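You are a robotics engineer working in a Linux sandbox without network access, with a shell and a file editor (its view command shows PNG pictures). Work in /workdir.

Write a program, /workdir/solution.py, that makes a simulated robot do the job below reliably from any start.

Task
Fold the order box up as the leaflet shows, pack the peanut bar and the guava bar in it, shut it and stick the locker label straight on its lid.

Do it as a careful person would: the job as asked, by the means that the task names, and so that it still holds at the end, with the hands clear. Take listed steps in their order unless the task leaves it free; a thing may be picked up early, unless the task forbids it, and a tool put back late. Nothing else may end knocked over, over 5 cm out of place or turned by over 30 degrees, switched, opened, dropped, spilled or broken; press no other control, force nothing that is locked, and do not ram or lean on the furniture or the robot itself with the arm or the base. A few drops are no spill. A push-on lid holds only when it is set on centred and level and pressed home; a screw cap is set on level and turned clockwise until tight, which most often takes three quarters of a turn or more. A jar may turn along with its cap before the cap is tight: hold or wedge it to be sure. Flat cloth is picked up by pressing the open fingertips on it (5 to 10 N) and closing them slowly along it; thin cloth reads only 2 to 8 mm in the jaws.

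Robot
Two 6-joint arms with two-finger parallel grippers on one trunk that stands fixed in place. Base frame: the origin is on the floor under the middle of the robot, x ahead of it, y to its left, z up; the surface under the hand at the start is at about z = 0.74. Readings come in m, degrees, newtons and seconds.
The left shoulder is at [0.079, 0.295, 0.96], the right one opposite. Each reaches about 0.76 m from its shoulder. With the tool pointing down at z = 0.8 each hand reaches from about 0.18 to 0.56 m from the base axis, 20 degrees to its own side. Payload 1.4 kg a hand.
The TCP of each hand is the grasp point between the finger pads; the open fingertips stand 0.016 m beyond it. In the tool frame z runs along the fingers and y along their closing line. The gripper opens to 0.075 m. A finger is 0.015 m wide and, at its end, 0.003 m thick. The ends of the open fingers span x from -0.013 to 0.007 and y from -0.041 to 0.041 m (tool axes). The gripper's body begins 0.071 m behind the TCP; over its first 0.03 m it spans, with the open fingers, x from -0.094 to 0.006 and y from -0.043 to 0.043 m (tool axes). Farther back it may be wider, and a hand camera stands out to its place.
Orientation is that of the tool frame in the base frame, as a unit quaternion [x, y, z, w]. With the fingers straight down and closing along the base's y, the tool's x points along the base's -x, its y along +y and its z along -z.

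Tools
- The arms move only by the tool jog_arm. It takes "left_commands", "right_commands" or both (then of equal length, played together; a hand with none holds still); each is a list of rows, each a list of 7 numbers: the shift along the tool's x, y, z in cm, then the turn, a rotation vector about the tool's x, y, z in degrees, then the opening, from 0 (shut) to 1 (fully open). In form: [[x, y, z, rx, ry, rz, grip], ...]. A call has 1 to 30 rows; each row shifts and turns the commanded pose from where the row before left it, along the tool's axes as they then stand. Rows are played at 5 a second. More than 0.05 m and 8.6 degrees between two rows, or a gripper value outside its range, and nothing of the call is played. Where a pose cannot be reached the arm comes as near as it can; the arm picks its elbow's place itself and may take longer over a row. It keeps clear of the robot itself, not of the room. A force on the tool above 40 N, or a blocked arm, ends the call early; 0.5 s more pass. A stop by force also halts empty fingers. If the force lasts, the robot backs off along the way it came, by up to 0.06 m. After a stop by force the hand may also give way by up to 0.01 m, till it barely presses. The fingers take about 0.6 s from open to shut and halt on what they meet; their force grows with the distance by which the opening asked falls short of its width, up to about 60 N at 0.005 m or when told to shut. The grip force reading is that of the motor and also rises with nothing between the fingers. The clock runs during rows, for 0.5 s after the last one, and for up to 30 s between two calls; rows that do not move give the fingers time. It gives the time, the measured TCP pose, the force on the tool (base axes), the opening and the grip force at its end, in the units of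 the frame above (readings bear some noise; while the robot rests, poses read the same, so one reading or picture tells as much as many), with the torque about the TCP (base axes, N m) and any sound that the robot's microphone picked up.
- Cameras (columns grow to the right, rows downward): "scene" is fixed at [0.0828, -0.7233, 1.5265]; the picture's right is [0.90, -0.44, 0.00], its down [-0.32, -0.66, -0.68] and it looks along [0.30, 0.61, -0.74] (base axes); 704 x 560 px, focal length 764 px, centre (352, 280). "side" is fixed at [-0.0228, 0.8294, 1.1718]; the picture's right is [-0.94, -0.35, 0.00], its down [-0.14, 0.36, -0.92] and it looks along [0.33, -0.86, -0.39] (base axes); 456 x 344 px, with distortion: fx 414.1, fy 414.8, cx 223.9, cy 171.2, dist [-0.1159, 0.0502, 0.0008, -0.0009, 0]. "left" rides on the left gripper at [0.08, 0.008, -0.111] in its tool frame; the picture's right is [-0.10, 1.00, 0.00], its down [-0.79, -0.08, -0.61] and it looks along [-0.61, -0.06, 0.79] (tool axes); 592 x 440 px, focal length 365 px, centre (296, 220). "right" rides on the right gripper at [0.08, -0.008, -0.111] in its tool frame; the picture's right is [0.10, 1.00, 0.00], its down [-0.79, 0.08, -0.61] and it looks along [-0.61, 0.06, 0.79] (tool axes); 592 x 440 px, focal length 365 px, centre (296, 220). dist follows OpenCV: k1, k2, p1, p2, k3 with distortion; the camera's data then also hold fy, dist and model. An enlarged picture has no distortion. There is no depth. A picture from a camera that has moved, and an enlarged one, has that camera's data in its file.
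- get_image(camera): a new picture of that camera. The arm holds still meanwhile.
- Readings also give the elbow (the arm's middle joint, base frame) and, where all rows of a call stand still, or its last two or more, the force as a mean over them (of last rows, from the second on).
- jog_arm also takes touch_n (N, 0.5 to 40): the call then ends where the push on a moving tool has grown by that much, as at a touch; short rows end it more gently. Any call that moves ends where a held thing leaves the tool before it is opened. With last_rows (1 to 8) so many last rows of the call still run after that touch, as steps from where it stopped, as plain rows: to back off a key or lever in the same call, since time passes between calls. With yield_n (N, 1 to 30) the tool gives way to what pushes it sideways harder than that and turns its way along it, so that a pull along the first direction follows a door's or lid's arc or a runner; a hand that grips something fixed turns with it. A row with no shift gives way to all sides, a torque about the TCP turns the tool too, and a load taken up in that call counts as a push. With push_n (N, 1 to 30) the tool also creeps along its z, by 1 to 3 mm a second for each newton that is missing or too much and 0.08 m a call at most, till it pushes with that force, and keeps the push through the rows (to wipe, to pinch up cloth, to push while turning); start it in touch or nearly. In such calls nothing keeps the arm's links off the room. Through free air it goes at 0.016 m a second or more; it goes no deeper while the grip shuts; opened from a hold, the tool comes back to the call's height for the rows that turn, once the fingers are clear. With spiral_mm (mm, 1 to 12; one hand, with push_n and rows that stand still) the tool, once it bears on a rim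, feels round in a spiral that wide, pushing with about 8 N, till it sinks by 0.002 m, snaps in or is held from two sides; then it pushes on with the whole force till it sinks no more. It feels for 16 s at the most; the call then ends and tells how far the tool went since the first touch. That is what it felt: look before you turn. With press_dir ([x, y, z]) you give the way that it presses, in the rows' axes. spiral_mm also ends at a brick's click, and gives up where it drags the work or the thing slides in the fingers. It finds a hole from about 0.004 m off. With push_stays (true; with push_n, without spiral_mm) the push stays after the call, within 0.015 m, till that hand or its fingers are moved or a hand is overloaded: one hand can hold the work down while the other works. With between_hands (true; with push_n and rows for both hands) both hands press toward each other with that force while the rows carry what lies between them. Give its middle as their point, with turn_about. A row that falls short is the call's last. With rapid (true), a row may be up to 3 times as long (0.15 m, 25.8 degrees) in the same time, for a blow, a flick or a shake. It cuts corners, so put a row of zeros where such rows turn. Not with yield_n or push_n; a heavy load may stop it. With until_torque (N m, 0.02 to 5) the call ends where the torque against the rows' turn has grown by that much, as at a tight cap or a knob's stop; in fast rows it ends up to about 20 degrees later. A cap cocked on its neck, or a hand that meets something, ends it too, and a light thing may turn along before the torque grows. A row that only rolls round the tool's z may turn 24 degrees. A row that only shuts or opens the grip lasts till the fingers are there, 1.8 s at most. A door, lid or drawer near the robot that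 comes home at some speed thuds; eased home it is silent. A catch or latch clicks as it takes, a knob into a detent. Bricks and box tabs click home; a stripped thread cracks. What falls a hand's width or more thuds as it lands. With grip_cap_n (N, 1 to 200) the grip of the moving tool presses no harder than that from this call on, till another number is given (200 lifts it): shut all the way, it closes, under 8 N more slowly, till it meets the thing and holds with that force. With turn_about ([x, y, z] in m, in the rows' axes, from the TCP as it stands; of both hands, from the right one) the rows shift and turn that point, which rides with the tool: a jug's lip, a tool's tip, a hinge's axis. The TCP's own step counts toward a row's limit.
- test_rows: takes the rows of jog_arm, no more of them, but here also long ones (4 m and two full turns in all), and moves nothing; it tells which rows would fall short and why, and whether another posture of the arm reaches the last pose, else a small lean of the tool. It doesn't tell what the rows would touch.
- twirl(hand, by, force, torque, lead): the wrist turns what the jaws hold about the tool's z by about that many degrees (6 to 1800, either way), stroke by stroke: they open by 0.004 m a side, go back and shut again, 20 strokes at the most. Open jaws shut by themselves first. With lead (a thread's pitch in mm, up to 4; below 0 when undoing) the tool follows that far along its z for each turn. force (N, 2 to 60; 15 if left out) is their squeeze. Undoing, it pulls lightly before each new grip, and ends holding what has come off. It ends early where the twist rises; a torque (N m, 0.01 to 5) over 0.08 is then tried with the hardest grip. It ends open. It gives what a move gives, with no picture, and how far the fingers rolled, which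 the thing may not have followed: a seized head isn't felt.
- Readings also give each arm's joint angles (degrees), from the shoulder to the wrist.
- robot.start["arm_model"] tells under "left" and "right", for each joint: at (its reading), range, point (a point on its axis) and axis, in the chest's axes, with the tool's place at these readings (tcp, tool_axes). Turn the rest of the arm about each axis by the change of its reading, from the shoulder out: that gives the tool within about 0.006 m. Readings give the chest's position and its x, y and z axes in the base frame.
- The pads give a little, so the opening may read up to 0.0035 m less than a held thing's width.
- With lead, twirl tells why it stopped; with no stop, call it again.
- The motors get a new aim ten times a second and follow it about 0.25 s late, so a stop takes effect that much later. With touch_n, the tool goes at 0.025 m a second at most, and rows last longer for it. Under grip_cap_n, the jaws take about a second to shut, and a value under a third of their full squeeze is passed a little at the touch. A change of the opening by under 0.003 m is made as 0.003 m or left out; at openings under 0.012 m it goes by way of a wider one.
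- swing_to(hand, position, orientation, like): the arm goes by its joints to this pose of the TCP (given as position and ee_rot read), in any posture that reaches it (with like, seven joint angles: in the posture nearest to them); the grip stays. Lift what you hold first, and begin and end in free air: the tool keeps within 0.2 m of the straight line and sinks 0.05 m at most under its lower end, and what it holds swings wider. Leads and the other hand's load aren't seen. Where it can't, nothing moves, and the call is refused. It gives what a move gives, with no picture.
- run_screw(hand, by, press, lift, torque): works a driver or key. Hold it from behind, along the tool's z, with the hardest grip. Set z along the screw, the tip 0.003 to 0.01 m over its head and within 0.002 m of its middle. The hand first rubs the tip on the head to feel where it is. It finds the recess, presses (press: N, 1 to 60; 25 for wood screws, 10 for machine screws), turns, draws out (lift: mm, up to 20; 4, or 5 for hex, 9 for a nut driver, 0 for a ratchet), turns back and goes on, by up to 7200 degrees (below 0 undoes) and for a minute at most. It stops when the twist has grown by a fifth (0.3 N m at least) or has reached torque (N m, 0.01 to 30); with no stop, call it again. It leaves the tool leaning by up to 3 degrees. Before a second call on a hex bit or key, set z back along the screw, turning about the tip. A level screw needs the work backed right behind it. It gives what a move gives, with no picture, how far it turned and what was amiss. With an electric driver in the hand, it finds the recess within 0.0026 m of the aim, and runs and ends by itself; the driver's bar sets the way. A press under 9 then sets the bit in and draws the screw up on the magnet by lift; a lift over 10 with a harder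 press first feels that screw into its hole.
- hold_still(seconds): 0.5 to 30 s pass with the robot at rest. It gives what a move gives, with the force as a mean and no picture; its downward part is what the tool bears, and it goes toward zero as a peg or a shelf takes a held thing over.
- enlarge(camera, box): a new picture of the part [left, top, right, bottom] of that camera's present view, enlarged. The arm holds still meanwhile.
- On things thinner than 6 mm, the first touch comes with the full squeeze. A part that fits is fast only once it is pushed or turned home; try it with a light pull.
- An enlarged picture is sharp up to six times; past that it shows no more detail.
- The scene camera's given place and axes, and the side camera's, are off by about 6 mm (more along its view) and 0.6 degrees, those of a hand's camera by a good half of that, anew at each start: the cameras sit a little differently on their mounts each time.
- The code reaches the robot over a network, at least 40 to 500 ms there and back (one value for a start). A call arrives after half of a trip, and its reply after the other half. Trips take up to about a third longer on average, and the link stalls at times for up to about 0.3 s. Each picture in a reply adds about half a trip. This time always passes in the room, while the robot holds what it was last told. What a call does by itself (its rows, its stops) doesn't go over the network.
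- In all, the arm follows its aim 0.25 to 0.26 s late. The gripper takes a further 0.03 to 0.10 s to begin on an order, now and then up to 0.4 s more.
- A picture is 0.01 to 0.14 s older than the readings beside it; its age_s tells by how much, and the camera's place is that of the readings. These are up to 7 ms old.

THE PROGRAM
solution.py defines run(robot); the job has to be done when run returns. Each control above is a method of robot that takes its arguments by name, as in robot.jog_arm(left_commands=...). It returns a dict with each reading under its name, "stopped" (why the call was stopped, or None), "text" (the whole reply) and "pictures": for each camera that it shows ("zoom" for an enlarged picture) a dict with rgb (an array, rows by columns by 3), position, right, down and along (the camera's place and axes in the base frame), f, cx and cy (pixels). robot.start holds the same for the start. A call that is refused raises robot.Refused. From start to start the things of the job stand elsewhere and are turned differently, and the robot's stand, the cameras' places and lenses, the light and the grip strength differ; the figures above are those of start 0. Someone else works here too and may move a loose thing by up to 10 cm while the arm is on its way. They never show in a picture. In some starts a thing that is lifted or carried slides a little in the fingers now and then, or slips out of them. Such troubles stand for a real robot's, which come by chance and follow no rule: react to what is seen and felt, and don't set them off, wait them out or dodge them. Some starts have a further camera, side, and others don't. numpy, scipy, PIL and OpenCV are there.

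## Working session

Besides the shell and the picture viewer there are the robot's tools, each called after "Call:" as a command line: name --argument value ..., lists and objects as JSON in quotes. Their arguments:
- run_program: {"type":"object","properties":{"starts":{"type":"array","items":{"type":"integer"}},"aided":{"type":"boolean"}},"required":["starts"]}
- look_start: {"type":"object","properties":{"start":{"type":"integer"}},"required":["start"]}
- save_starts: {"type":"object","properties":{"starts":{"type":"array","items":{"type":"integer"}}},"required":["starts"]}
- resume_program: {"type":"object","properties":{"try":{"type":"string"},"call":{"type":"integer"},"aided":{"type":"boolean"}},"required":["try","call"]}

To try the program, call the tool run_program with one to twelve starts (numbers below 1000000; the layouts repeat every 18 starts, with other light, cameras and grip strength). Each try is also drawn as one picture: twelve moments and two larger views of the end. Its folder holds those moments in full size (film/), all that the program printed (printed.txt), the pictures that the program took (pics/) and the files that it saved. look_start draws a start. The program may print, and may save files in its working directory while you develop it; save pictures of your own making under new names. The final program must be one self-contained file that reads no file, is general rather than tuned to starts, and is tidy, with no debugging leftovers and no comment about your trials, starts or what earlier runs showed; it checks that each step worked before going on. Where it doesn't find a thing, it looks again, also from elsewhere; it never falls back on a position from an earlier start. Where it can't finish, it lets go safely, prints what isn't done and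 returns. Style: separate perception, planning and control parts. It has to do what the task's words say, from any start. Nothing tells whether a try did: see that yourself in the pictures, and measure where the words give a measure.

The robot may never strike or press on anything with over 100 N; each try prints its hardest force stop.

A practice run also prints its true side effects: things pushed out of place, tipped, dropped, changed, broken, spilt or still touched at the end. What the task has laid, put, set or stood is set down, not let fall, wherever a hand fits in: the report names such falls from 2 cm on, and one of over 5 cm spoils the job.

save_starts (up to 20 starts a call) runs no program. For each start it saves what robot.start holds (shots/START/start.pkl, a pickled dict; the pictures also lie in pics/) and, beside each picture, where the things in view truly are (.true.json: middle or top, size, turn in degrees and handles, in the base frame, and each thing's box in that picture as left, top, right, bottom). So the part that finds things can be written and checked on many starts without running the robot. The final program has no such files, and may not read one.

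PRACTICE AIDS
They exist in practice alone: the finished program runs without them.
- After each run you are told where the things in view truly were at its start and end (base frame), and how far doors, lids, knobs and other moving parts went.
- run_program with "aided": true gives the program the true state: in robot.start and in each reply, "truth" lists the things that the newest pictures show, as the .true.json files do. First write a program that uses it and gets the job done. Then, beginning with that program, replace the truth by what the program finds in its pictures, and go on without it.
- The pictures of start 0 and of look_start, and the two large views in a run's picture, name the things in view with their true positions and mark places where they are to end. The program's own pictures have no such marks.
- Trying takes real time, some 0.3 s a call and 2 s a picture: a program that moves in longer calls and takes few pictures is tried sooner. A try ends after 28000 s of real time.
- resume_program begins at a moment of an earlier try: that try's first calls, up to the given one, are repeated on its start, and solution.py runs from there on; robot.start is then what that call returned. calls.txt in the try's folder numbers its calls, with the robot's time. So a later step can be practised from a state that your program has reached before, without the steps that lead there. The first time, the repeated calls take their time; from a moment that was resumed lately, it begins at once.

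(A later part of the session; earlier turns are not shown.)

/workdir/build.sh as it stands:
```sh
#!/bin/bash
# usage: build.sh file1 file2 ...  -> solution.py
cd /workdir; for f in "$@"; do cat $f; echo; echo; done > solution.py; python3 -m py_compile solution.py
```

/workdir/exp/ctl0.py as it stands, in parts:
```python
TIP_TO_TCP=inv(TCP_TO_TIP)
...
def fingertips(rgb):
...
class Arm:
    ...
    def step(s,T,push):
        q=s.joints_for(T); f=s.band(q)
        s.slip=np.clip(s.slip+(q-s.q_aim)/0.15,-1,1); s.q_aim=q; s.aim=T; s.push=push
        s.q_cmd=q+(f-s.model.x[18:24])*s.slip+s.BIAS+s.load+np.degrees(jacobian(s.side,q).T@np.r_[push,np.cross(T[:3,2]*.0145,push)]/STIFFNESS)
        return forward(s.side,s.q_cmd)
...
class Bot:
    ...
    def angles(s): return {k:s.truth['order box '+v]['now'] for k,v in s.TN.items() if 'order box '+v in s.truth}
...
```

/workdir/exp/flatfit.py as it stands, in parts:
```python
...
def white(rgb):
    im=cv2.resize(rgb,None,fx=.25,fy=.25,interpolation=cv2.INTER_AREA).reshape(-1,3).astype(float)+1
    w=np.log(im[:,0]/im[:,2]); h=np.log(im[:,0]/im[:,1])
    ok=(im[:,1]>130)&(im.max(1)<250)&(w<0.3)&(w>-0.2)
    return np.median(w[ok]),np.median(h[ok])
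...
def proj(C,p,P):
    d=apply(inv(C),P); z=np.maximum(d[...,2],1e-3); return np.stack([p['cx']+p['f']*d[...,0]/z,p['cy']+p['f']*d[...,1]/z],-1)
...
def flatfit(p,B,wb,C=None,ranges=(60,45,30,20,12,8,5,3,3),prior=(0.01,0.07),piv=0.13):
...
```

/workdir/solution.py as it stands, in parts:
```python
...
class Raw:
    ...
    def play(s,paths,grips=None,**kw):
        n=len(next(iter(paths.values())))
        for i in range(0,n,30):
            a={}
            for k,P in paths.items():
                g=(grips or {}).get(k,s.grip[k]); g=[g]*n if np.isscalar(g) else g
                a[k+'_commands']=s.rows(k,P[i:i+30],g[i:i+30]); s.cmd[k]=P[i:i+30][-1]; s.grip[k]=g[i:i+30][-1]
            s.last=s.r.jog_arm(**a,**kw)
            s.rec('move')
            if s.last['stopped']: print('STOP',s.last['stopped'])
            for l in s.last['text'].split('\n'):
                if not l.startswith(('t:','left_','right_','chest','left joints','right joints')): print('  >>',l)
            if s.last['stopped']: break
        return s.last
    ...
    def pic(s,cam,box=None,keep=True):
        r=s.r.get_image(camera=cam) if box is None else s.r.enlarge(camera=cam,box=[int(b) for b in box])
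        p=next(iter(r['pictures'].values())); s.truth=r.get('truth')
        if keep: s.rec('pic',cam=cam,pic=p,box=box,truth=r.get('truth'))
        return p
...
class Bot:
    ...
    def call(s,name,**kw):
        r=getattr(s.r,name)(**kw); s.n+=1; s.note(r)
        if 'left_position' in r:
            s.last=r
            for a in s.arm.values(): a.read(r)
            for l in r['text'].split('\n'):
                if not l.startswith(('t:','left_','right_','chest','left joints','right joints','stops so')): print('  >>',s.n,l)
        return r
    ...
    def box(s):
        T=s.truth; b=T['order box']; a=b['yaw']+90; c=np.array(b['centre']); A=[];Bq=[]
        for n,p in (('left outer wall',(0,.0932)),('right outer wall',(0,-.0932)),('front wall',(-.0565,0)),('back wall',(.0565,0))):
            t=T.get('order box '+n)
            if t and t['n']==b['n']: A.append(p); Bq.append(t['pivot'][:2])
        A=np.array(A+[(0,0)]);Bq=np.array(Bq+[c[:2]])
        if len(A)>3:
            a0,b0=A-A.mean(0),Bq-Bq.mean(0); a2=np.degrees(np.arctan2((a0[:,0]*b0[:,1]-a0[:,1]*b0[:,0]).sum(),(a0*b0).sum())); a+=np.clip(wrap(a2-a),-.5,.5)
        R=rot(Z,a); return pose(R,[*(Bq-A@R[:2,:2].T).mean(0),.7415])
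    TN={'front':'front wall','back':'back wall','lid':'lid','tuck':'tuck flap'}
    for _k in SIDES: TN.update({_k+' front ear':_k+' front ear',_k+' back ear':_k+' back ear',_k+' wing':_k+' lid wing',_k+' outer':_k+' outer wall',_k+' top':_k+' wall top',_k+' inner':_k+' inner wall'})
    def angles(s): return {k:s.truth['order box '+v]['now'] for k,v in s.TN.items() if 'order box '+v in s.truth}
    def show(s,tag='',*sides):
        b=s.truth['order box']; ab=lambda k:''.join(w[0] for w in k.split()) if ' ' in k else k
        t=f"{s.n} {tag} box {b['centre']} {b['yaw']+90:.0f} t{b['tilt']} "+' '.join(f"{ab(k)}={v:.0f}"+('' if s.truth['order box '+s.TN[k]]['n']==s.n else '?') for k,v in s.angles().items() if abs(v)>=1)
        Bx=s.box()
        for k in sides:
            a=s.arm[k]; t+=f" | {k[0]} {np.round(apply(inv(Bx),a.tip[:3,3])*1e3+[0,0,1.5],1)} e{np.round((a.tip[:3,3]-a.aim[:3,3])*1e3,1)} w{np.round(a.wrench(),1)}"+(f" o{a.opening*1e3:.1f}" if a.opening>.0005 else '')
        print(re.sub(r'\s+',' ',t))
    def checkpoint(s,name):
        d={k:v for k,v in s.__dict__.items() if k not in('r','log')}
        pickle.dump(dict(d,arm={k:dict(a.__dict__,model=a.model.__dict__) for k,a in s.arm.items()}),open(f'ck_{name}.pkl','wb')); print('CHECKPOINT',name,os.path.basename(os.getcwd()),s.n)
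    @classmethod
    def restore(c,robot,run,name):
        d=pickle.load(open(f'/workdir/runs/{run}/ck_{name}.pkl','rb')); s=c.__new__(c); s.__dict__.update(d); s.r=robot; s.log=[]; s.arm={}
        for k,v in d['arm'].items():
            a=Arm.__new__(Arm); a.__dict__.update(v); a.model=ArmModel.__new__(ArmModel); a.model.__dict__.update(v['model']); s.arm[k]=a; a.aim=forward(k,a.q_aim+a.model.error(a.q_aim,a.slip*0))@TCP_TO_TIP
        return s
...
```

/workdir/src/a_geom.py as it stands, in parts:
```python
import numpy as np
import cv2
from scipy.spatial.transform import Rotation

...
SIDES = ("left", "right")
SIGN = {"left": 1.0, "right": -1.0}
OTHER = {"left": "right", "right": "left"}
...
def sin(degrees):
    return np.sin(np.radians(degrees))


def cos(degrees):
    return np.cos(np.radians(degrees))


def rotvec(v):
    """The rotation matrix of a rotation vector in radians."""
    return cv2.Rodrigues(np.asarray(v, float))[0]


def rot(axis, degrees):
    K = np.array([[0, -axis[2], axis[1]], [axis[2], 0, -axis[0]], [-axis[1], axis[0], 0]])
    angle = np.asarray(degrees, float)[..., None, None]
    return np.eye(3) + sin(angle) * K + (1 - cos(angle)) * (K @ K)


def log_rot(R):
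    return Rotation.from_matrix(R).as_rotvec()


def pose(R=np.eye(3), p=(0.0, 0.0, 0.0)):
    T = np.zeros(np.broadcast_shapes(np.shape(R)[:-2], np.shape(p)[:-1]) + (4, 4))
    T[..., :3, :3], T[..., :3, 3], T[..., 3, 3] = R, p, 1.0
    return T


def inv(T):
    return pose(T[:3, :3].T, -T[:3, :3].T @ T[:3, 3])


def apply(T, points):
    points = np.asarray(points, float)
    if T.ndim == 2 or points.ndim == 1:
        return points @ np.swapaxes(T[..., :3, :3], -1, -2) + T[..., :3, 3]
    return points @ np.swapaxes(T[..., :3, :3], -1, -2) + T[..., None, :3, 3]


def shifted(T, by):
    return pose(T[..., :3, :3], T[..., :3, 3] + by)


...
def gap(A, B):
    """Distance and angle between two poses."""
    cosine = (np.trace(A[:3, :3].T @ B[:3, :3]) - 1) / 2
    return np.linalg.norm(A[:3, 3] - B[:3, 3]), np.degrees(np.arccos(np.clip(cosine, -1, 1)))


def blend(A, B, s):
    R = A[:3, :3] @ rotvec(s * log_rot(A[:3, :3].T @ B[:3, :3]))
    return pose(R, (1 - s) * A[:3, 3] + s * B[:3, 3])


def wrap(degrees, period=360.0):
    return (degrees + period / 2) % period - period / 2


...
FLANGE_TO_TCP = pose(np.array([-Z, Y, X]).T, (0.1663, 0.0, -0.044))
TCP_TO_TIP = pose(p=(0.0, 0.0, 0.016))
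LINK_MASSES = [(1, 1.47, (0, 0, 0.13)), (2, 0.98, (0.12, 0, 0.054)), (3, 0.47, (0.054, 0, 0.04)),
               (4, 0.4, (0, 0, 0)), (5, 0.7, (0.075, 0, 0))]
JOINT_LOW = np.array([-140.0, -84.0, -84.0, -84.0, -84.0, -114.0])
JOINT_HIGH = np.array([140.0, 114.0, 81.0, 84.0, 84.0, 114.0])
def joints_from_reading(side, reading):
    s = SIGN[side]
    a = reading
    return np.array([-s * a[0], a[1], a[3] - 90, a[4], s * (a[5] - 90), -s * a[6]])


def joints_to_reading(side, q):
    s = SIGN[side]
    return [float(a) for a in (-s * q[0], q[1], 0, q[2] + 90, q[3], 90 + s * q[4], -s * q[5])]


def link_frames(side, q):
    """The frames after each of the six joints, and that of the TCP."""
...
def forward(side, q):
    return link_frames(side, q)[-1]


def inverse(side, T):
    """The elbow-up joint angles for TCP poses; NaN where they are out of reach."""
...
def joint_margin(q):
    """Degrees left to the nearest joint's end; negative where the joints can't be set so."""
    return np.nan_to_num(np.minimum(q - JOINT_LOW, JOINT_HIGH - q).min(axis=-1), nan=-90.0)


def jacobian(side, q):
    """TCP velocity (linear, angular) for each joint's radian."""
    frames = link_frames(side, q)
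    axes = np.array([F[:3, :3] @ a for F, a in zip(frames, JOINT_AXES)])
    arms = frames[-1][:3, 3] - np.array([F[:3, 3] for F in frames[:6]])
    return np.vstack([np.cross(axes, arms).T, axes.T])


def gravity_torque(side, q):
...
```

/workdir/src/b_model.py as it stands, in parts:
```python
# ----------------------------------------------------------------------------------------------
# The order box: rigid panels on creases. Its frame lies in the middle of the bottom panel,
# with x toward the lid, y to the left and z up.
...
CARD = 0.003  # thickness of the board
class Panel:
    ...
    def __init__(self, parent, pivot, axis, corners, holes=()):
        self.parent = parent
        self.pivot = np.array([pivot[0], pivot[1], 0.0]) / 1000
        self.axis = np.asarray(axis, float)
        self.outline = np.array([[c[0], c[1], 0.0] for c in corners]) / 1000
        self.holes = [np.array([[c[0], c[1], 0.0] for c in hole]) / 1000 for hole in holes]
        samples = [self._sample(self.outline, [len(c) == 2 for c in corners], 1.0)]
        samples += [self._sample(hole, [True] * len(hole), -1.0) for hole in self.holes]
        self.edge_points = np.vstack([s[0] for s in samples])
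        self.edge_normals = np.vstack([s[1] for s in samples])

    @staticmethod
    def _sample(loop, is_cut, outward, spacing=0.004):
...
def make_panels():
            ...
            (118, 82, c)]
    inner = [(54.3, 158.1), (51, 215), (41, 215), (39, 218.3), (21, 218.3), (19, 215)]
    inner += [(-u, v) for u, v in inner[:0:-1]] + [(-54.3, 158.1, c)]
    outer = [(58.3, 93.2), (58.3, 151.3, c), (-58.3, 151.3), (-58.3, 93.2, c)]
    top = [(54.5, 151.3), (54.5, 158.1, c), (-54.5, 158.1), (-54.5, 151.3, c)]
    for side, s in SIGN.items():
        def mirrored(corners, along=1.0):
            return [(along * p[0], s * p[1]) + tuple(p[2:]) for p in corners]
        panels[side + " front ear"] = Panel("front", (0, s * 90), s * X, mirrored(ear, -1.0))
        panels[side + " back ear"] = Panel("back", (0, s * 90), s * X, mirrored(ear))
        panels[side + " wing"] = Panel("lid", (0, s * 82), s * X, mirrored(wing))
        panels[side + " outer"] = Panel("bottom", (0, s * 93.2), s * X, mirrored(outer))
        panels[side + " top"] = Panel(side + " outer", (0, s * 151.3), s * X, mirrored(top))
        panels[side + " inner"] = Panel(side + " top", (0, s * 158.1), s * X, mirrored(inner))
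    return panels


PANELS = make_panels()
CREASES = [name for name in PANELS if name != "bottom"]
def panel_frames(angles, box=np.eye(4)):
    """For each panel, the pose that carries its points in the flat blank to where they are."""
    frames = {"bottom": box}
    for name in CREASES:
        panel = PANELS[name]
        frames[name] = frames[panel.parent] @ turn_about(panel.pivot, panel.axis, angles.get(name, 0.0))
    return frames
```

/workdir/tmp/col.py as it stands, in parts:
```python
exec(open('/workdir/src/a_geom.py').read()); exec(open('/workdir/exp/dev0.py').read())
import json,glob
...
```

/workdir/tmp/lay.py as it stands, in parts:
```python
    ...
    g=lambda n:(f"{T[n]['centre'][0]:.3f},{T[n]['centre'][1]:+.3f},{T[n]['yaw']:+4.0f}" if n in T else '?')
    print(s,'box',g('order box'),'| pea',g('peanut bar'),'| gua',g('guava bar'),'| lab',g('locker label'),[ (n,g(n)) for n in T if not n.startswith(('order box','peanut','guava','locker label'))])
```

```bash
cd /workdir && python3 - <<'EOF'
s=open('/workdir/src/a_geom.py').read()
s=s.replace("TCP_TO_TIP = pose(p=(0.0, 0.0, 0.016))\n","TCP_TO_TIP = pose(p=(0.0, 0.0, 0.016))\nTIP_TO_TCP = inv(TCP_TO_TIP)\nWIDEST = 0.075\n")
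s=s.replace("import numpy as np\nimport cv2\n","from dataclasses import dataclass, field, replace\nfrom itertools import product\n\nimport cv2\nimport numpy as np\n")
open('/workdir/src/a_geom.py','w').write(s)
s=open('/workdir/src/b_model.py').read()
s=s.replace("""        self.edge_normals = np.vstack([s[1] for s in samples])
""","""        self.edge_normals = np.vstack([s[1] for s in samples])
        self.outward = np.cross(Z, self.axis)
""")
open('/workdir/src/b_model.py','w').write(s)
EOF
cat > src/d_plan.py <<'EOF'
# ==============================================================================================
# PLANNING: the room that arms and things take up, and the choice among ways to make a move
# ==============================================================================================

class Failure(Exception):
    """A step that didn't work or can't be made."""


def chain_of_balls(a, b, count):
    return np.linspace(a, b, count) / 1000


FINGER_BALLS = np.vstack([chain_of_balls((3, 1.5, 12, 3), (0, 3, -10, 6), 3),
                          chain_of_balls((-3, 1.5, 12, 3), (-17, 3, -11, 6), 3),
                          chain_of_balls((-2, 5, -22, 8), (-7, 12, -52, 13), 3),
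                          chain_of_balls((-22, 5, -23, 8), (-42, 10, -52, 13), 3),
                          chain_of_balls((-25, 12, -54, 13), (-80, 8, -62, 12), 3)])
HAND_BALLS = np.vstack([chain_of_balls((x, -30, -77, 17), (x, 30, -77, 17), 3) for x in (-80, -44, -9)]
                       + [chain_of_balls((-44, 0, -105, 32), (-44, 0, -180, 32), 4),
                          chain_of_balls((-80, 0, -100, 15), (-80, 0, -100, 15), 1),
                          chain_of_balls((0, 0, -122, 9), (65, 0, -122, 9), 5)])
CAMERA_BALL = np.array([0.088, 0.009, -0.122, 0.019])
LINK_BALLS = {3: np.vstack([chain_of_balls((74, 0, 58, 34), (74, 0, 76, 34), 2),
                            chain_of_balls((25, 0, 0, 36), (52, 0, 72, 28), 3)]),
              2: chain_of_balls((30, 0, 55, 36), (245, 0, 60, 34), 7),
              1: chain_of_balls((0, 0, 110, 40), (0, 0, 264, 42), 4)}
FINGERS = 2 * len(FINGER_BALLS)  # the first balls of an arm cover its fingers,
FINGER_ENDS = 12  # and the first of those the fingers' ends
HAND = FINGERS + len(HAND_BALLS) + 1


def arm_balls(side, q, opening):
    """The middles and radii of balls that cover an arm, for any number of postures."""
    frames = link_frames(side, q)
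    mirror = np.tile([[1, 1, 1, 1], [1, -1, 1, 1]], (len(FINGER_BALLS), 1))
    hand = np.vstack([np.repeat(FINGER_BALLS, 2, axis=0) * mirror, HAND_BALLS, CAMERA_BALL * [1, SIGN[side], 1, 1]])
    spread = np.zeros((HAND, 3))
    spread[:FINGERS, 1] = mirror[:, 1] / 2
    middles = [apply(frames[-1], hand[:, :3] + np.asarray(opening)[..., None, None] * spread)]
    middles += [apply(frames[link], balls[:, :3]) for link, balls in LINK_BALLS.items()]
    radii = np.concatenate([hand[:, 3]] + [balls[:, 3] for balls in LINK_BALLS.values()])
    return np.concatenate(middles, axis=-2).astype(np.float32), radii.astype(np.float32)


def ball_gaps(a, b):
    """For each posture in a, the least room between its balls and any of those in b."""
    here, there = a[0].reshape(-1, 3), b[0].reshape(-1, 3)
    squares = (here ** 2).sum(1)[:, None] + (there ** 2).sum(1) - 2 * here @ there.T
    room = (np.sqrt(np.abs(squares)) - np.resize(b[1], len(there))).min(axis=1)
    return (room.reshape(a[0].shape[:-1]) - a[1]).min(axis=-1)


@dataclass
class Block:
    frame: np.ndarray
    half: np.ndarray
    berth: float = 0.025  # the room that an arm should leave to it
    weight: float = 4.0

    def gaps(self, balls):
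        local = np.abs(apply(inv(self.frame).astype(np.float32), balls[0])) - np.float32(self.half)
        x, y, z = np.moveaxis(local, -1, 0)
        outside = np.sqrt(np.maximum(x, 0) ** 2 + np.maximum(y, 0) ** 2 + np.maximum(z, 0) ** 2)
        return outside + np.minimum(np.maximum(np.maximum(x, y), z), 0) - balls[1]


SHELF = Block(pose(p=(0.03, 0.0, 0.868)), np.array([0.12, 0.49, 0.026]), 0.03, 6.0)  # both arms stand on it
ARM_BERTH = 0.035
LEAST_ROOM = 0.008  # nearer to itself than this, the robot cuts a move short


def panel_block(name, frame):
    outline = PANELS[name].outline
    low, high = outline.min(axis=0), outline.max(axis=0)
    if name.endswith("wing"):
        low = low + [0.015, 0, 0]
    limp = name.endswith(("ear", "wing", "tuck"))
    return Block(frame @ pose(p=(low + high) / 2), (high - low) / 2 + [0, 0, CARD / 2], 0.012, 0.7 if limp else 1.5)


def crowding(room, berth):
    return np.maximum(0, 1 - room / berth) ** 2


@dataclass
class Step:
    """A waypoint of the fingertips."""
    tip: np.ndarray
    opening: float = 0.0
    push: np.ndarray = field(default_factory=lambda: np.zeros(3))  # the force that they exert there
    angles: dict = field(default_factory=dict)  # the creases that have moved by then
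    pace: float = 0.008  # the way covered in one row


@dataclass
class Move:
    side: str
    steps: list
    cost: float = 0.0
    note: object = None


class Planner:
    def __init__(self, world, arms):
        self.world, self.arms = world, arms
        self.random = np.random.default_rng(0)

    def obstacles(self, angles):
        world = self.world
        blocks = dict(world.blocks(), shelf=SHELF)
        if world.box is not None:
            frames = panel_frames({**world.angles, **angles}, world.box)
            blocks.update({name: panel_block(name, frame) for name, frame in frames.items()})
        return blocks

    def gaps(self, balls, angles, touched):
        """The room that each posture leaves to each obstacle. Fingers may meet the touched ones,
        and their ends may come close to whatever lies flat."""
        gaps = {"table": (balls[0][..., FINGER_ENDS:, 2] - balls[1][FINGER_ENDS:]).min(axis=-1) - self.world.table}
        blocks = {"table": Block(np.eye(4), np.zeros(3), 0.012)}
        for name, block in self.obstacles(angles).items():
            flat = block.frame[2, 3] + np.abs(block.frame[2, :3]) @ block.half < self.world.table + 0.006
            if not flat:
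                blocks[name] = block
                gaps[name] = block.gaps(balls)[..., FINGERS if name in touched else 0:].min(axis=-1)
        return gaps, blocks

    def as_read(self, side, q):
        return q - self.arms[side].model.offsets

    def costs(self, side, tips, openings, angles, touched):
        """How cramped each row of tip poses is, apart from the other arm; and its joint angles."""
        q = inverse(side, tips @ TIP_TO_TCP)
        margin = joint_margin(self.as_read(side, q)).min(axis=1)
        steady = np.nan_to_num(np.abs(np.diff(q, axis=1, prepend=q[:, :1]))).max(axis=(1, 2)) < 120
        able = np.flatnonzero((margin > 0) & steady)
        costs = np.full(len(tips), np.inf)
        if len(able):
            openings = np.broadcast_to(openings, q.shape[:2])[able]
            middles, radii = arm_balls(side, q[able], openings)
            worst = {}
            for i, moved in enumerate(angles):
                gaps, blocks = self.gaps((middles[:, i], radii), moved, touched)
                for name, block in blocks.items():
                    worst[name] = np.maximum(worst.get(name, 0), block.weight * crowding(gaps[name], block.berth))
            allowed = SHELF.gaps(arm_balls(side, self.as_read(side, q[able]), openings)).min(axis=(1, 2)) > LEAST_ROOM
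            costs[able] = np.where(allowed, sum(worst.values()) + 1.5 * crowding(margin[able], 12.0), np.inf)
        return costs, q

    def ranked(self, moves, touched):
        """The moves that can be made, cheapest first, each with its joint angles."""
        found = []
        for side in SIDES:
            own = [move for move in moves if move.side == side]
            if own:
                tips = np.array([[step.tip for step in move.steps] for move in own])
                openings = np.array([[step.opening for step in move.steps] for move in own])
                costs, q = self.costs(side, tips, openings, [step.angles for step in own[0].steps], touched)
                found += [(replace(m, cost=m.cost + c), j) for m, c, j in zip(own, costs, q) if np.isfinite(c)]
        if not found:
            raise Failure("no arm reaches there")
        return sorted(found, key=lambda entry: entry[0].cost)

    def between_arms(self, side, q, openings, other_q, other_openings):
        """The cost of each posture of one arm beside all the given postures of the other."""
        other = OTHER[side]
        true = ball_gaps(arm_balls(side, q, openings), arm_balls(other, other_q, other_openings))
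        read = ball_gaps(arm_balls(side, self.as_read(side, q), openings),
                         arm_balls(other, self.as_read(other, other_q), other_openings))
        return 6 * crowding(np.minimum(true, read), ARM_BERTH) + 20 * (read < LEAST_ROOM)

    def best(self, moves, touched):
        return self.ranked(moves, touched)[0][0]

    def best_with_hold(self, moves, touched, holds):
        """The best move together with a way for the other hand to hold the box down meanwhile."""
        ranked, best = self.ranked(moves, touched), None
        for side in SIDES:
            own = [entry for entry in ranked if entry[0].side == side][:25]
            options = [hold for hold in holds if hold.side != side]
            if not own or not options or own[0][0].cost > ranked[0][0].cost + 3:
                continue
            states = [{}] + [step.angles for step in own[0][0].steps if step.angles]
            tips = np.array([hold.steps[-1].tip for hold in options])
            costs, q = self.costs(OTHER[side], np.repeat(tips[:, None], len(states), axis=1), 0.0, states,
                                  [name for name in PANELS if self.world.is_fast(name)])
            costs += [hold.cost for hold in options]
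            fair = np.argsort(costs)[:min(150, np.isfinite(costs).sum())]
            for move, joints in own:
                if not len(fair) or (best and move.cost + costs[fair[0]] >= best[0]):
                    break
                twist = np.max([np.abs(np.cross(s.tip[:3, 3] - tips[fair, :3, 3], s.push)[:, 2]) for s in move.steps], 0)
                total = move.cost + costs[fair] + 3 * twist ** 2 + self.between_arms(
                    OTHER[side], q[fair, 0], 0.0, joints, np.array([step.opening for step in move.steps]))
                if best is None or total.min() < best[0]:
                    best = (total.min(), move, options[fair[total.argmin()]])
        if best is None:
            raise Failure("the box can't be held there")
        return replace(best[1], cost=best[0]), best[2]

    def way(self, side, goal, opening, load=None):
        """Tip poses that lead through free air from where the arm is aimed to the goal."""
        arm, other = self.arms[side], self.arms[OTHER[side]]
        ends = inverse(side, np.array([arm.aim, goal]) @ TIP_TO_TCP)
        if np.isnan(ends).any():
            raise Failure("out of the arm's reach")
        s = np.linspace(0, 1, 25)[:, None]
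        bends = np.hstack([6.75 * s * (1 - s) ** 2, 6.75 * s ** 2 * (1 - s)])
        straight = forward(side, ends[0] + s * (ends[1] - ends[0]))
        length = np.linalg.norm(np.diff(straight[:, :3, 3], axis=0), axis=1).sum()
        best, reach = (np.inf, np.zeros((2, 3)), None), min(0.06, 0.01 + length / 3)
        detours = np.array([[Z * a, Z * b] for a, b in ((0, 0), (1, 1), (2, 0.3), (0.3, 2), (2, 2))]) * reach * 0.6
        for _ in range(5):
            q = inverse(side, shifted(straight, bends @ detours))
            for detour, path in zip(detours, q):
                cost = 4 * np.linalg.norm(detour, axis=1).sum()
                if cost < best[0] and joint_margin(self.as_read(side, path[2:-2])).min() > -2:
                    cost += self._way_cost(side, path[1:-1], opening, other, load)
                    best = min(best, (cost, detour, path), key=lambda entry: entry[0])
            if best[0] - 4 * np.linalg.norm(best[1], axis=1).sum() < 0.4:
                break
            detours = best[1] + reach * self.random.normal(size=(14, 2, 3)) * 0.7
        if best[2] is None:
            raise Failure("no free way for the arm")
        return best[2], best[0]

    def _way_cost(self, side, path, opening, other, load):
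        balls = arm_balls(side, path, opening)
        if load is not None:
            balls = (np.concatenate([balls[0], apply(forward(side, path) @ TCP_TO_TIP, load[:, :3])], axis=1),
                     np.concatenate([balls[1], load[:, 3]]))
        gaps, blocks = self.gaps(balls, {}, ())
        gaps["table"] = balls[0][..., 2].min(axis=-1) - self.world.table - 0.012
        costs = sum(2 * block.weight * crowding(gaps[name], block.berth + 0.006) for name, block in blocks.items())
        return (costs + self.between_arms(side, path, opening, other.true_joints, other.opening)).sum() / 2
EOF
cat > src/e_ctl.py <<'EOF'
# ==============================================================================================
# CONTROL: the soft arms, aimed so that the fingertips go where they should
# ==============================================================================================

STIFFNESS = np.array([80.0, 80.0, 80.0, 10.0, 10.0, 10.0])  # N m a radian
FRICTION_BIAS = np.array([0.0, 0.0, -0.2, 0.0, 0.0, 0.1])
BREAKAWAY = 0.15  # degrees of travel over which a joint's friction turns round


def friction_band(side, q):
    """The degrees by which each moving joint trails its command."""
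    return np.array([0.42, 0.5 + 0.12 * abs(gravity_torque(side, q)[1]), 1.1, 0.85, 0.8, 0.75])


def read_pose(reply, side):
    return pose(Rotation.from_quat(reply[side + "_ee_rot"]).as_matrix(), reply[side + "_position"])


class Arm:
    def __init__(self, side, reply):
        self.side = side
        self.model = ArmModel(side, inv(read_pose(reply, side)) @ camera_pose(reply["pictures"][side]))
        self.slip = np.zeros(6)  # the way in which each joint has last moved
        self.read(reply)
        self.aimed_opening = min(self.opening, WIDEST)
        self.restart(read_pose(reply, side))

    def read(self, reply):
        q = joints_from_reading(self.side, reply[self.side + "_joint angles"])
        J = jacobian(self.side, q)[:3]
        finer = np.array(reply[self.side + "_position"]) - forward(self.side, q)[:3, 3]
        self.q = q + np.degrees(J.T @ np.linalg.solve(J @ J.T + 0.002 * np.eye(3), finer))
        self.opening = reply[self.side + "_opening"]

    def restart(self, command):
        self.command, self.slip, self.trim, self.push = command, np.zeros(6), np.zeros(6), np.zeros(3)
        self.aim, self.aimed_q = self.tip, self.q.copy()

    @property
    def true_joints(self):
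        return self.q + self.model.error(self.q, self.slip)

    @property
    def tip(self):
        return forward(self.side, self.true_joints) @ TCP_TO_TIP

    def command_for(self, tip, push):
        """The pose to ask for so that, past friction and give, the tips get there with that force."""
        q = inverse(self.side, tip @ TIP_TO_TCP)
        if np.isnan(q).any():
            raise Failure("out of the arm's reach")
        q = q - self.model.error(q, np.zeros(6))
        self.slip = np.clip(self.slip + (q - self.aimed_q) / BREAKAWAY, -1, 1)
        self.aim, self.aimed_q, self.push = tip, q, push
        torque = jacobian(self.side, q).T @ np.r_[push, np.cross(tip[:3, 2] * 0.0145, push)]
        lead = (friction_band(self.side, q) - self.model.play) * self.slip + FRICTION_BIAS + self.trim
        return forward(self.side, np.clip(q + lead + np.degrees(torque / STIFFNESS), JOINT_LOW - 3, JOINT_HIGH + 3))

    def exerted(self):
        """The force of the fingertips, judged by how far the joints trail their commands."""
        lag = inverse(self.side, self.command) - self.q - friction_band(self.side, self.q) * self.slip - FRICTION_BIAS
        give = jacobian(self.side, self.q)[:3].T * np.degrees(1 / STIFFNESS)[:, None]
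        return np.linalg.lstsq(give, lag, rcond=None)[0]


class Body:
    """Both arms and the cameras."""

    def __init__(self, robot):
        self.robot = robot
        self.arms = {side: Arm(side, robot.start) for side in SIDES}
        self.heard = ""

    def call(self, name, **arguments):
        reply = getattr(self.robot, name)(**arguments)
        if "left_position" in reply:
            for arm in self.arms.values():
                arm.read(reply)
            self.heard += reply["text"]
        return reply

    def follow(self, **steps):
        """Leads one hand, or both together, through their steps."""
        now = {side: Step(self.arms[side].aim, self.arms[side].aimed_opening, self.arms[side].push) for side in steps}
        rows = {side: [] for side in steps}
        for goals in zip(*steps.values()):
            goals = dict(zip(steps, goals))
            count = 1
            for side, goal in goals.items():
                distance, angle = gap(now[side].tip, goal.tip)
                change = np.linalg.norm((goal.push - now[side].push) * [1, 1, 0.25])
                count = max(count, *np.ceil([distance / goal.pace, angle / 7, change / 1.5,
                                             abs(goal.opening - now[side].opening) / 0.025]).astype(int))
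            for s in np.arange(1, count + 1) / count:
                self._add_rows(rows, {side: Step(blend(now[side].tip, goal.tip, s),
                                                 (1 - s) * now[side].opening + s * goal.opening,
                                                 (1 - s) * now[side].push + s * goal.push)
                                      for side, goal in goals.items()})
            now = goals
        self._play(rows)

    def _add_rows(self, rows, goals):
        ends = {side: (self.arms[side].command, self.arms[side].command_for(goal.tip, goal.push))
                for side, goal in goals.items()}
        count = max(int(max(distance / 0.048, angle / 8.3)) + 1 for distance, angle in (gap(*e) for e in ends.values()))
        for side, (start, end) in ends.items():
            arm = self.arms[side]
            arm.aimed_opening = float(np.clip(goals[side].opening, 0, WIDEST))
            for s in np.arange(1, count + 1) / count:
                command = blend(start, end, s)
                change, arm.command = inv(arm.command) @ command, command
                rows[side].append([*(100 * change[:3, 3]).tolist(), *np.degrees(log_rot(change[:3, :3])).tolist(),
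                                   arm.aimed_opening / WIDEST])

    def _play(self, rows):
        for first in range(0, len(next(iter(rows.values()))), 30):
            reply = self.call("jog_arm", **{side + "_commands": own[first:first + 30] for side, own in rows.items()})
            if reply["stopped"] or "out of reach" in reply["text"]:
                for side in rows:
                    self._regain(side, reply)
                raise Failure("a move ended early: %s" % (reply["stopped"] or "out of reach"))

    def _regain(self, side, reply):
        """After a move that was cut short, makes the commanded pose known again."""
        arm, here = self.arms[side], read_pose(reply, side)
        try:
            self.call("swing_to", hand=side, position=here[:3, 3].tolist(), like=joints_to_reading(side, arm.q),
                      orientation=Rotation.from_matrix(here[:3, :3]).as_quat().tolist())
        except self.robot.Refused:
            pass
        arm.restart(here)

    def settle(self, side, tolerance=0.001, tries=3):
        """In free air, trims the command until the tips are at their aim."""
        arm = self.arms[side]
        for _ in range(tries):
            if gap(arm.tip, arm.aim)[0] < tolerance:
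                break
            miss = 0.8 * (arm.aimed_q - arm.q - arm.model.play * arm.slip)
            slip = np.clip(arm.slip + miss / BREAKAWAY, -1, 1)
            arm.trim, arm.slip = arm.trim + miss - (slip - arm.slip) * BREAKAWAY, slip
            self.follow(**{side: [Step(arm.aim, arm.aimed_opening)] * 2})
EOF
cat > src/c1_armmodel.py <<'EOF'
class ArmModel:
    """How an arm and its camera differ from what the motors tell: joint offsets, the camera's
    mount (mm, degrees), sag under gravity, and play."""

    USUAL = np.r_[np.zeros(12), 0, 0.05, 0.1, 0.35, 0, 0, -0.18, -0.08, -0.04, -0.06, -0.07, -0.09]
    SPREAD = np.r_[0.7, 1.5, 1.5, 3, 3, 3, 3, 3, 6, 0.35, 0.35, 0.35, 0.01, 0.03, 0.15, 0.2, 0.3, 0.01, [0.04] * 6]

    def __init__(self, side, mount):
        self.side, self.given_mount, self.values = side, mount, self.USUAL.copy()

    @property
    def offsets(self):
        return self.values[:6]

    @property
    def play(self):
        return self.values[18:]

    @property
    def mount(self):
        return self.given_mount @ pose(rotvec(np.radians(self.values[9:12])), self.values[6:9] / 1000)

    def error(self, q, slip):
        return self.offsets + self.values[12:18] * gravity_torque(self.side, q) + self.play * slip


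def camera_pose(picture):
    U, _, V = np.linalg.svd(np.array([picture["right"], picture["down"], picture["along"]]).T)
    return pose(U @ V, picture["position"])
EOF
```

```text
(no output)
```

```bash
cd /workdir && cat > src/c0_world.py <<'EOF'
class World:
    """What is known of the work place."""

    def __init__(self):
        self.table = 0.74
        self.box = None
        self.angles = dict.fromkeys(CREASES, 0.0)
        self.things = {}

    def blocks(self):
        return self.things

    def frames(self, **moved):
        return panel_frames({**self.angles, **moved}, self.box)

    def is_fast(self, name):
        """Whether the panel is part of a side wall that has been rolled in."""
        return name.endswith(("outer", "top", "inner", "ear")) and self.angles[name.split()[0] + " outer"] > 80
EOF
cat > src/f0_hands.py <<'EOF'
DOWN = np.diag([-1.0, 1.0, -1.0])
MM = 0.001


def hand(heading, lean=(0.0, 0.0)):
    """A hand's orientation: its body lies toward the heading from its fingers, and its wrist
    leans by so many degrees toward x and y."""
    return rotvec(np.radians([-lean[1], lean[0], 0.0])) @ rot(Z, heading) @ DOWN


def leans(*sizes, count=8):
    return [size * np.array([cos(a), sin(a)]) for size in sizes for a in np.arange(count if size else 1) * 360 / count]


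def standing(R, point, opening=0.0):
    """The tip pose above a point at which the lowest corner of the fingers is at its height."""
    return pose(R, point + Z * (0.007 * abs(R[2, 0]) + (opening / 2 + 0.003) * abs(R[2, 1])))


class Hands:
    """Planned moves of the two hands."""

    HOLD_FORCE = 17.0

    def __init__(self, body, world):
        self.body, self.world, self.arms = body, world, body.arms
        self.planner = Planner(world, body.arms)
        self.holding = None

    def travel(self, side, goal, opening=None, load=None):
        arm = self.arms[side]
        opening = arm.aimed_opening if opening is None else opening
        joints, _ = self.planner.way(side, goal, max(opening, arm.opening), load)
        tips = forward(side, joints) @ TCP_TO_TIP
        progress = np.r_[0, np.cumsum([max(d / 0.03, a / 6.5) for d, a in map(gap, tips[:-1], tips[1:])])]
        count = int(progress[-1]) + 2
        marks = np.r_[np.arange(1, count - 1), count - 1.3, count - 1] / (count - 1) * progress[-1]
        joints = np.array([np.interp(marks, progress, column) for column in joints.T]).T
        openings = np.interp(marks, [0, progress[-1] * 0.8 + 1e-9], [arm.aimed_opening, opening])
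        arm.trim = np.zeros(6)
        self.body.follow(**{side: [Step(tip, o, pace=0.04) for tip, o in zip(forward(side, joints) @ TCP_TO_TIP, openings)]})

    def park(self, side):
        goal = pose(hand(0), (0.30, SIGN[side] * 0.38, 0.93))
        if gap(self.arms[side].aim, goal)[0] > 0.01:
            self.travel(side, goal)

    def holds(self, spots):
        """Ways to press the box down at any of the spots (box frame, mm)."""
        box, options = self.world.box, []
        for heading, lean in product(range(-150, 180, 30), leans(0, 20, 35)):
            R = hand(heading, lean)
            for spot in spots:
                tip = standing(R, apply(box, np.array(spot) * MM))
                steps = [Step(shifted(tip, 0.025 * Z)), Step(shifted(tip, 0.004 * Z)), Step(tip, pace=0.003),
                         Step(tip, push=-self.HOLD_FORCE * Z)]
                options += [Move(side, steps, (np.linalg.norm(lean) / 50) ** 2, spot) for side in SIDES]
        if self.holding and self.holding.note in spots:
            options.append(replace(self.holding, cost=-0.3))
        return options

    def take_hold(self, hold):
        if self.holding and self.holding.side == hold.side and self.holding.steps is hold.steps:
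            return
        self.let_go()
        if self.planner.way(hold.side, hold.steps[0].tip, 0.0)[1] > 2:
            self.park(OTHER[hold.side])
        self.travel(hold.side, hold.steps[0].tip, 0.0)
        self.body.follow(**{hold.side: hold.steps[1:]})
        self.holding = hold

    def let_go(self):
        if self.holding:
            hold, self.holding = self.holding, None
            self.body.follow(**{hold.side: [hold.steps[-2], hold.steps[0]]})

    def prepare(self, moves, touched, spots):
        """Chooses among the moves, holds the box down for it and brings its hand to its start."""
        move, hold = self.planner.best_with_hold(moves, touched, self.holds(spots))
        self.take_hold(hold)
        self.travel(move.side, move.steps[0].tip, move.steps[0].opening)
        return move

    def perform(self, move):
        self.body.follow(**{move.side: move.steps[1:]})
EOF
cat > exp/dev1.py <<'EOF'
import pickle, time, os, re, sys, traceback
from scipy.optimize import least_squares
np.set_printoptions(precision=4,suppress=True,linewidth=200)
DRY=False
TN={'front':'front wall','back':'back wall','lid':'lid','tuck':'tuck flap'}
for _k in SIDES: TN.update({_k+' front ear':_k+' front ear',_k+' back ear':_k+' back ear',_k+' wing':_k+' lid wing',_k+' outer':_k+' outer wall',_k+' top':_k+' wall top',_k+' inner':_k+' inner wall'})
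def project(p,P):
    d=(np.asarray(P)-p['position']); z=d@p['along']
    return np.stack([p['cx']+p['f']*(d@p['right'])/z,p['cy']+p['f']*(d@p['down'])/z],-1)
def fingertips(rgb):
    g=cv2.GaussianBlur(rgb[...,0].astype(np.float32),(0,0),.6); up=4
    G=cv2.resize(g,None,fx=up,fy=up,interpolation=cv2.INTER_LINEAR)
    lo=cv2.erode(G,np.ones((21,21))); hi=cv2.dilate(G,np.ones((21,21)))
    m=np.where(hi-lo>40,G<(lo+hi)/2,G<100).astype(np.uint8); m[:int(130*up)]=0; m[260*up:]=0
    cs=sorted(cv2.findContours(m,cv2.RETR_EXTERNAL,cv2.CHAIN_APPROX_NONE)[0],key=cv2.contourArea)[-2:]; o=[]
    for c in cs:
        c=(c[:,0]+.5)/up-.5; y=c[:,1].min(); o.append([c[c[:,1]<y+1.5,0].mean(),y])
    return np.array(sorted(o))
class DevBody(Body):
    n=0; fresh=0
    def __init__(s,robot):
        super().__init__(robot); s.truth={}; s.note(robot.start); s.log=[]; s.res=[]; s.fixed={k:p for k,p in robot.start['pictures'].items() if k not in SIDES}
    def note(s,r):
        for t in r.get('truth') or []: s.truth[t['name']]=dict(t,n=s.n)
        s.t=r.get('t',getattr(s,'t',0))
    def call(s,name,**kw):
        s.n+=1
        if DRY:
            for a in s.arms.values(): a.q=a.aimed_q.copy(); a.opening=a.aimed_opening
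            return dict(stopped=None,text='',pictures={'x':s.fixed['scene']})
        r=super().call(name,**kw); s.note(r)
        if name not in('get_image','enlarge'): s.fresh=s.n
        if name=='jog_arm':
            for k,a in s.arms.items():
                if k+'_commands' in kw and not a.push.any(): s.res.append((s.n,k,a.aimed_q.copy(),a.q.copy(),a.slip.copy(),inverse(k,a.command),sys._getframe(3).f_code.co_name))
        if 'left_position' in r:
            for l in r['text'].split('\n'):
                if not l.startswith(('t:','left_','right_','chest','left joints','right joints','stops so')): print('  >>',s.n,l)
        return r
    def pic(s,cam,box=None,tag=''):
        r=s.call('get_image',camera=cam) if box is None else s.call('enlarge',camera=cam,box=[int(b) for b in box])
        p=dict(next(iter(r['pictures'].values()))); p.update(cam=cam,n=s.n,tag=tag,truth=dict(s.truth),arms={k:dict(q=a.q.copy(),slip=a.slip.copy(),tip=a.tip,opening=a.opening) for k,a in s.arms.items()})
        s.log.append(p); return p
class P(pickle.Pickler):
    def persistent_id(s,o):
        if isinstance(o,type) and globals().get(o.__name__) is o and o.__module__==Body.__module__: return o.__name__
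        if o is ROBOT: return 'ROBOT'
class U(pickle.Unpickler):
    def persistent_load(s,i): return globals()[i]
class Dev:
    def __init__(s,robot):
        s.body=DevBody(robot); s.world=World(); s.hands=Hands(s.body,s.world); s.arms=s.body.arms
        s.wb={k:white(p['rgb']) for k,p in robot.start['pictures'].items()}; s.sync()
    def zoom(s,P=(0,0,.03),cam='scene',r=.16,tag=''):
        P=apply(s.world.box,P)+r*np.array([[1,0,0],[-1,0,0],[0,1,0],[0,-1,0],[0,0,1],[0,0,-.3]]); p=s.body.fixed[cam]; uv=project(p,P); h,w=p['rgb'].shape[:2]
        return s.body.pic(cam,[max(0,uv[:,0].min()),max(0,uv[:,1].min()),min(w,uv[:,0].max()),min(h,uv[:,1].max())],tag)
    def truebox(s):
        T=s.body.truth; b=T['order box']; a=b['yaw']+90; c=np.array(b['centre']); A=[];Bq=[]
        if s.world.box is not None:
            a0=np.degrees(np.arctan2(s.world.box[1,0],s.world.box[0,0])); a=a0+wrap(a-a0,180)
        for n,p in (('left outer wall',(0,.0932)),('right outer wall',(0,-.0932)),('front wall',(-.0565,0)),('back wall',(.0565,0))):
            t=T.get('order box '+n)
            if t and t['n']>=s.body.fresh: A.append(p); Bq.append(t['pivot'][:2])
        A=np.array(A+[(0,0)]);Bq=np.array(Bq+[c[:2]])
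        if len(A)>3:
            a0,b0=A-A.mean(0),Bq-Bq.mean(0); a2=np.degrees(np.arctan2((a0[:,0]*b0[:,1]-a0[:,1]*b0[:,0]).sum(),(a0*b0).sum())); a+=np.clip(wrap(a2-a),-.5,.5)
        R=rot(Z,a); return pose(R,[*(Bq-A@R[:2,:2].T).mean(0),.7415])
    def sync(s):
        w=s.world; T=s.body.truth
        if DRY: return
        w.box=s.truebox(); w.angles.update({k:T['order box '+v]['now'] for k,v in TN.items() if 'order box '+v in T})
        for n in ('peanut bar','guava bar'):
            if n in T: w.things[n]=Block(pose(rot(Z,T[n]['yaw']),T[n]['centre']),np.array(T[n]['size'])/2,.012,2)
        if 'locker label' in T and 'feeder' not in w.things:
            t=T['locker label']; L=pose(rot(Z,t['yaw']),t['centre']); w.things['feeder']=Block(L@pose(p=(0,.048,-.0375)),np.array([.06,.072,.0375]))
    def stale(s,names): return [n for n in names if s.body.truth.get('order box '+TN[n],{'n':-1})['n']<s.body.fresh]
    def look(s,*names):
        for i in range(4):
            s.sync(); st=s.stale(names)
            if DRY or not st and s.body.truth['order box']['n']>=s.body.fresh: break
            c=apply(inv(s.world.box)@s.world.frames()[st[0]],PANELS[st[0]].outline.mean(0)) if st else (0,0,0)
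            s.zoom(c,cam='scene' if i<2 or 'side' not in s.body.fixed else 'side',r=(.05,.09)[i%2])
        s.sync()
    def show(s,tag='',*sides):
        s.sync(); T=s.body.truth; b=T['order box']; ab=lambda k:''.join(w[0] for w in k.split()) if ' ' in k else k; B=s.world.box
        t=f"{s.body.n} {s.body.t:.0f}s {tag} box {B[0,3]*1e3:.0f},{B[1,3]*1e3:.0f},{np.degrees(np.arctan2(B[1,0],B[0,0])):.1f}{' TILT%d'%b['tilt'] if b['tilt'] else ''} "+' '.join(f"{ab(k)}={v:.0f}"+('?' if s.stale([k]) else '') for k,v in s.world.angles.items() if abs(v)>=1 and not(s.world.is_fast(k) and abs(v-90)<3 and getattr(s,'quiet',0)))
        for k in sides:
            a=s.arms[k]; r=lambda v:','.join(f'{x:.0f}' for x in v); t+=f" | {k[0]} {r(apply(inv(B),a.tip[:3,3])*1e3)} e{r((a.tip[:3,3]-a.aim[:3,3])*1e3)} w{np.round(a.exerted(),1)}"+(f" o{a.opening*1e3:.1f}" if a.opening>.0005 else '')
        print(re.sub(r'\s+',' ',t))
    def do(s,moves,touched,spots,tag='',each=(),watch=(),pics=()):
        t0=time.process_time(); m=s.hands.prepare(moves,touched,spots); h=s.hands.holding
        print(f'# {tag} {m.side} {m.note} cost {m.cost:.2f} | hold {h.note} {np.round(-h.steps[0].tip[:2,2],2)} | cpu {time.process_time()-t0:.1f}'.replace('array','').replace('np.float64',''))
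        s.steps(m,tag,each,watch,pics); return m
    def steps(s,m,tag='',each=(),watch=(),pics=()):
        if each: s.look(*watch)
        cuts=list(range(1,len(m.steps))) if each is True else sorted({c%len(m.steps) for c in each}|{len(m.steps)-1}); i=1
        for c in cuts:
            s.body.follow(**{m.side:m.steps[i:c+1]}); i=c+1
            if c in pics or c-len(m.steps) in pics: s.zoom(tag=f'{tag}{c}')
            if c==cuts[-1]: s.look(*watch)
            s.show(f' {tag}{c}',m.side)
    def checkpoint(s,name):
        if DRY: return
        log,s.body.log=s.body.log,[]; P(open(f'ck_{name}.pkl','wb')).dump(s); s.body.log=log; print('CHECKPOINT',name,os.path.basename(os.getcwd()),s.body.n)
    def calibrate(s):
        B=s.world.box; obs=[]; H=s.hands; PV=pose(p=[0,0,.13])
        for k in SIDES: H.park(k)
        for k in SIDES:
            g=SIGN[k]
            for hd,ln,h in [(-20,(10,5),.17),(-90,(0,0),.08),(-90,(-20,25),.04),(-50,(20,0),.03),(0,(-25,0),.05),(10,(0,35),.04),(60,(15,20),.08),(80,(-10,10),.03)]:
                ms=[]
                for du,dv,dh in product((0,.03,.06),(.0,.04,.08,.12,.16),(0,-10,-25)):
                    R=hand(g*(hd+dh*np.sign(hd)),(ln[0],g*ln[1])); ms.append(Move(k,[Step(pose(R,apply(B,[du,g*dv,h])),.075)],abs(dv-.12)*5+du*3+abs(dh)/30))
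                try: m=H.planner.best(ms,())
                except Failure: continue
                H.travel(k,m.steps[0].tip,.075); p=s.body.pic(k); f=flatfit(p,B,s.wb[k])
                if f['inl']>50 and np.median(abs(f['r']))<.3: obs.append((k,p,inv(B)@f['C']@PV,np.linalg.cholesky(np.linalg.inv(f['cov']+np.diag([.0004**2]*3+[.0015**2]*3))).T))
            H.park(k)
        tips={k:fingertips(np.median([o[1]['rgb'] for o in obs if o[0]==k],0)) for k in SIDES}
        def res(x):
            o=[x[48:]/[20,20,3,1]]; Bx=B@pose(rot(Z,x[50]),(x[48]/1e3,x[49]/1e3,x[51]/1e3))
            for i,k in enumerate(SIDES):
                m=s.arms[k].model; m.values=x[24*i:24*i+24]; p=[q[1] for q in obs if q[0]==k][0]
                o+=[(m.values-m.USUAL)/m.SPREAD,(proj(m.mount,p,np.array([[.0068,-.0388,.0135],[.0068,.0388,.0135]]))-tips[k]).ravel()/.5]
            for k,p,M,W in obs:
                a=p['arms'][k]; m=s.arms[k].model; D=inv(Bx@M)@forward(k,a['q']+m.error(a['q'],a['slip']))@m.mount@PV
                o.append(W@np.r_[D[:3,3],log_rot(D[:3,:3])])
            return np.concatenate(o)
        r=least_squares(res,np.r_[ArmModel.USUAL,ArmModel.USUAL,0,0,0,0],max_nfev=5); res(r.x)
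        print('cal',len(obs),np.round(r.x[:12],1),np.round(r.x[24:36],1),'box',np.round(r.x[48:],1),'rms %.2f'%r.fun[60:].std())
        for a in s.arms.values(): a.aim=a.tip; a.aimed_q=a.q.copy()
def restore(run,name): return U(open(f'/workdir/runs/{run}/ck_{name}.pkl','rb')).load()
def run(robot):
    global ROBOT,D; ROBOT=robot; D=None
    try: main(robot)
    except Exception: traceback.print_exc(file=sys.stdout)
    if D and not DRY: pickle.dump(dict(log=D.body.log,res=D.body.res,models={k:a.model.__dict__ for k,a in D.arms.items()}),open('log.pkl','wb')); print('\n'*2500)
EOF
cat > bx.sh <<'EOF'
#!/bin/bash
/workdir/build.sh src/a_geom.py src/b_model.py src/c0_world.py src/c1_armmodel.py src/d_plan.py src/e_ctl.py src/f0_hands.py src/f1_moves.py exp/flatfit.py exp/dev1.py "$@"
EOF
cat > dry.py <<'EOF'
import sys,os,types; os.chdir('/workdir/tmp')
m=types.ModuleType('sol'); sys.modules['sol']=m; G=m.__dict__; exec(compile(open('/workdir/solution.py').read(),'solution.py','exec'),G)
G['DRY']=True; G['run'](object())
EOF
touch src/f1_moves.py
cat > exp/e10.py <<'EOF'
def main(robot):
    global D
    d=D=Dev(robot); t0=time.process_time(); d.calibrate(); print('cpu',time.process_time()-t0); d.checkpoint('cal'); H=d.hands; B=d.world.box
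    for k in SIDES:
        o=[]
        for hd,ln in [(-90,(0,0)),(0,(0,25)),(0,(-25,0)),(70,(10,10))]:
            T=standing(hand(SIGN[k]*hd,(ln[0],SIGN[k]*ln[1])),apply(B,[.06,SIGN[k]*.06,.0015]))
            H.travel(k,shifted(T,Z*.02),0); d.body.follow(**{k:[Step(shifted(T,Z*.004)),Step(T,pace=.002),Step(T,push=-5*Z)]}); a=d.arms[k]
            o.append((a.tip[2,3]-T[2,3])*1e3); d.body.follow(**{k:[Step(T,push=-17*Z)]}); o.append((a.tip[2,3]-T[2,3])*1e3); d.body.follow(**{k:[Step(T),Step(shifted(T,Z*.02))]})
        print(k,np.round(o,1)); H.park(k)
EOF
./bx.sh exp/e10.py
```

```text
(no output)
```

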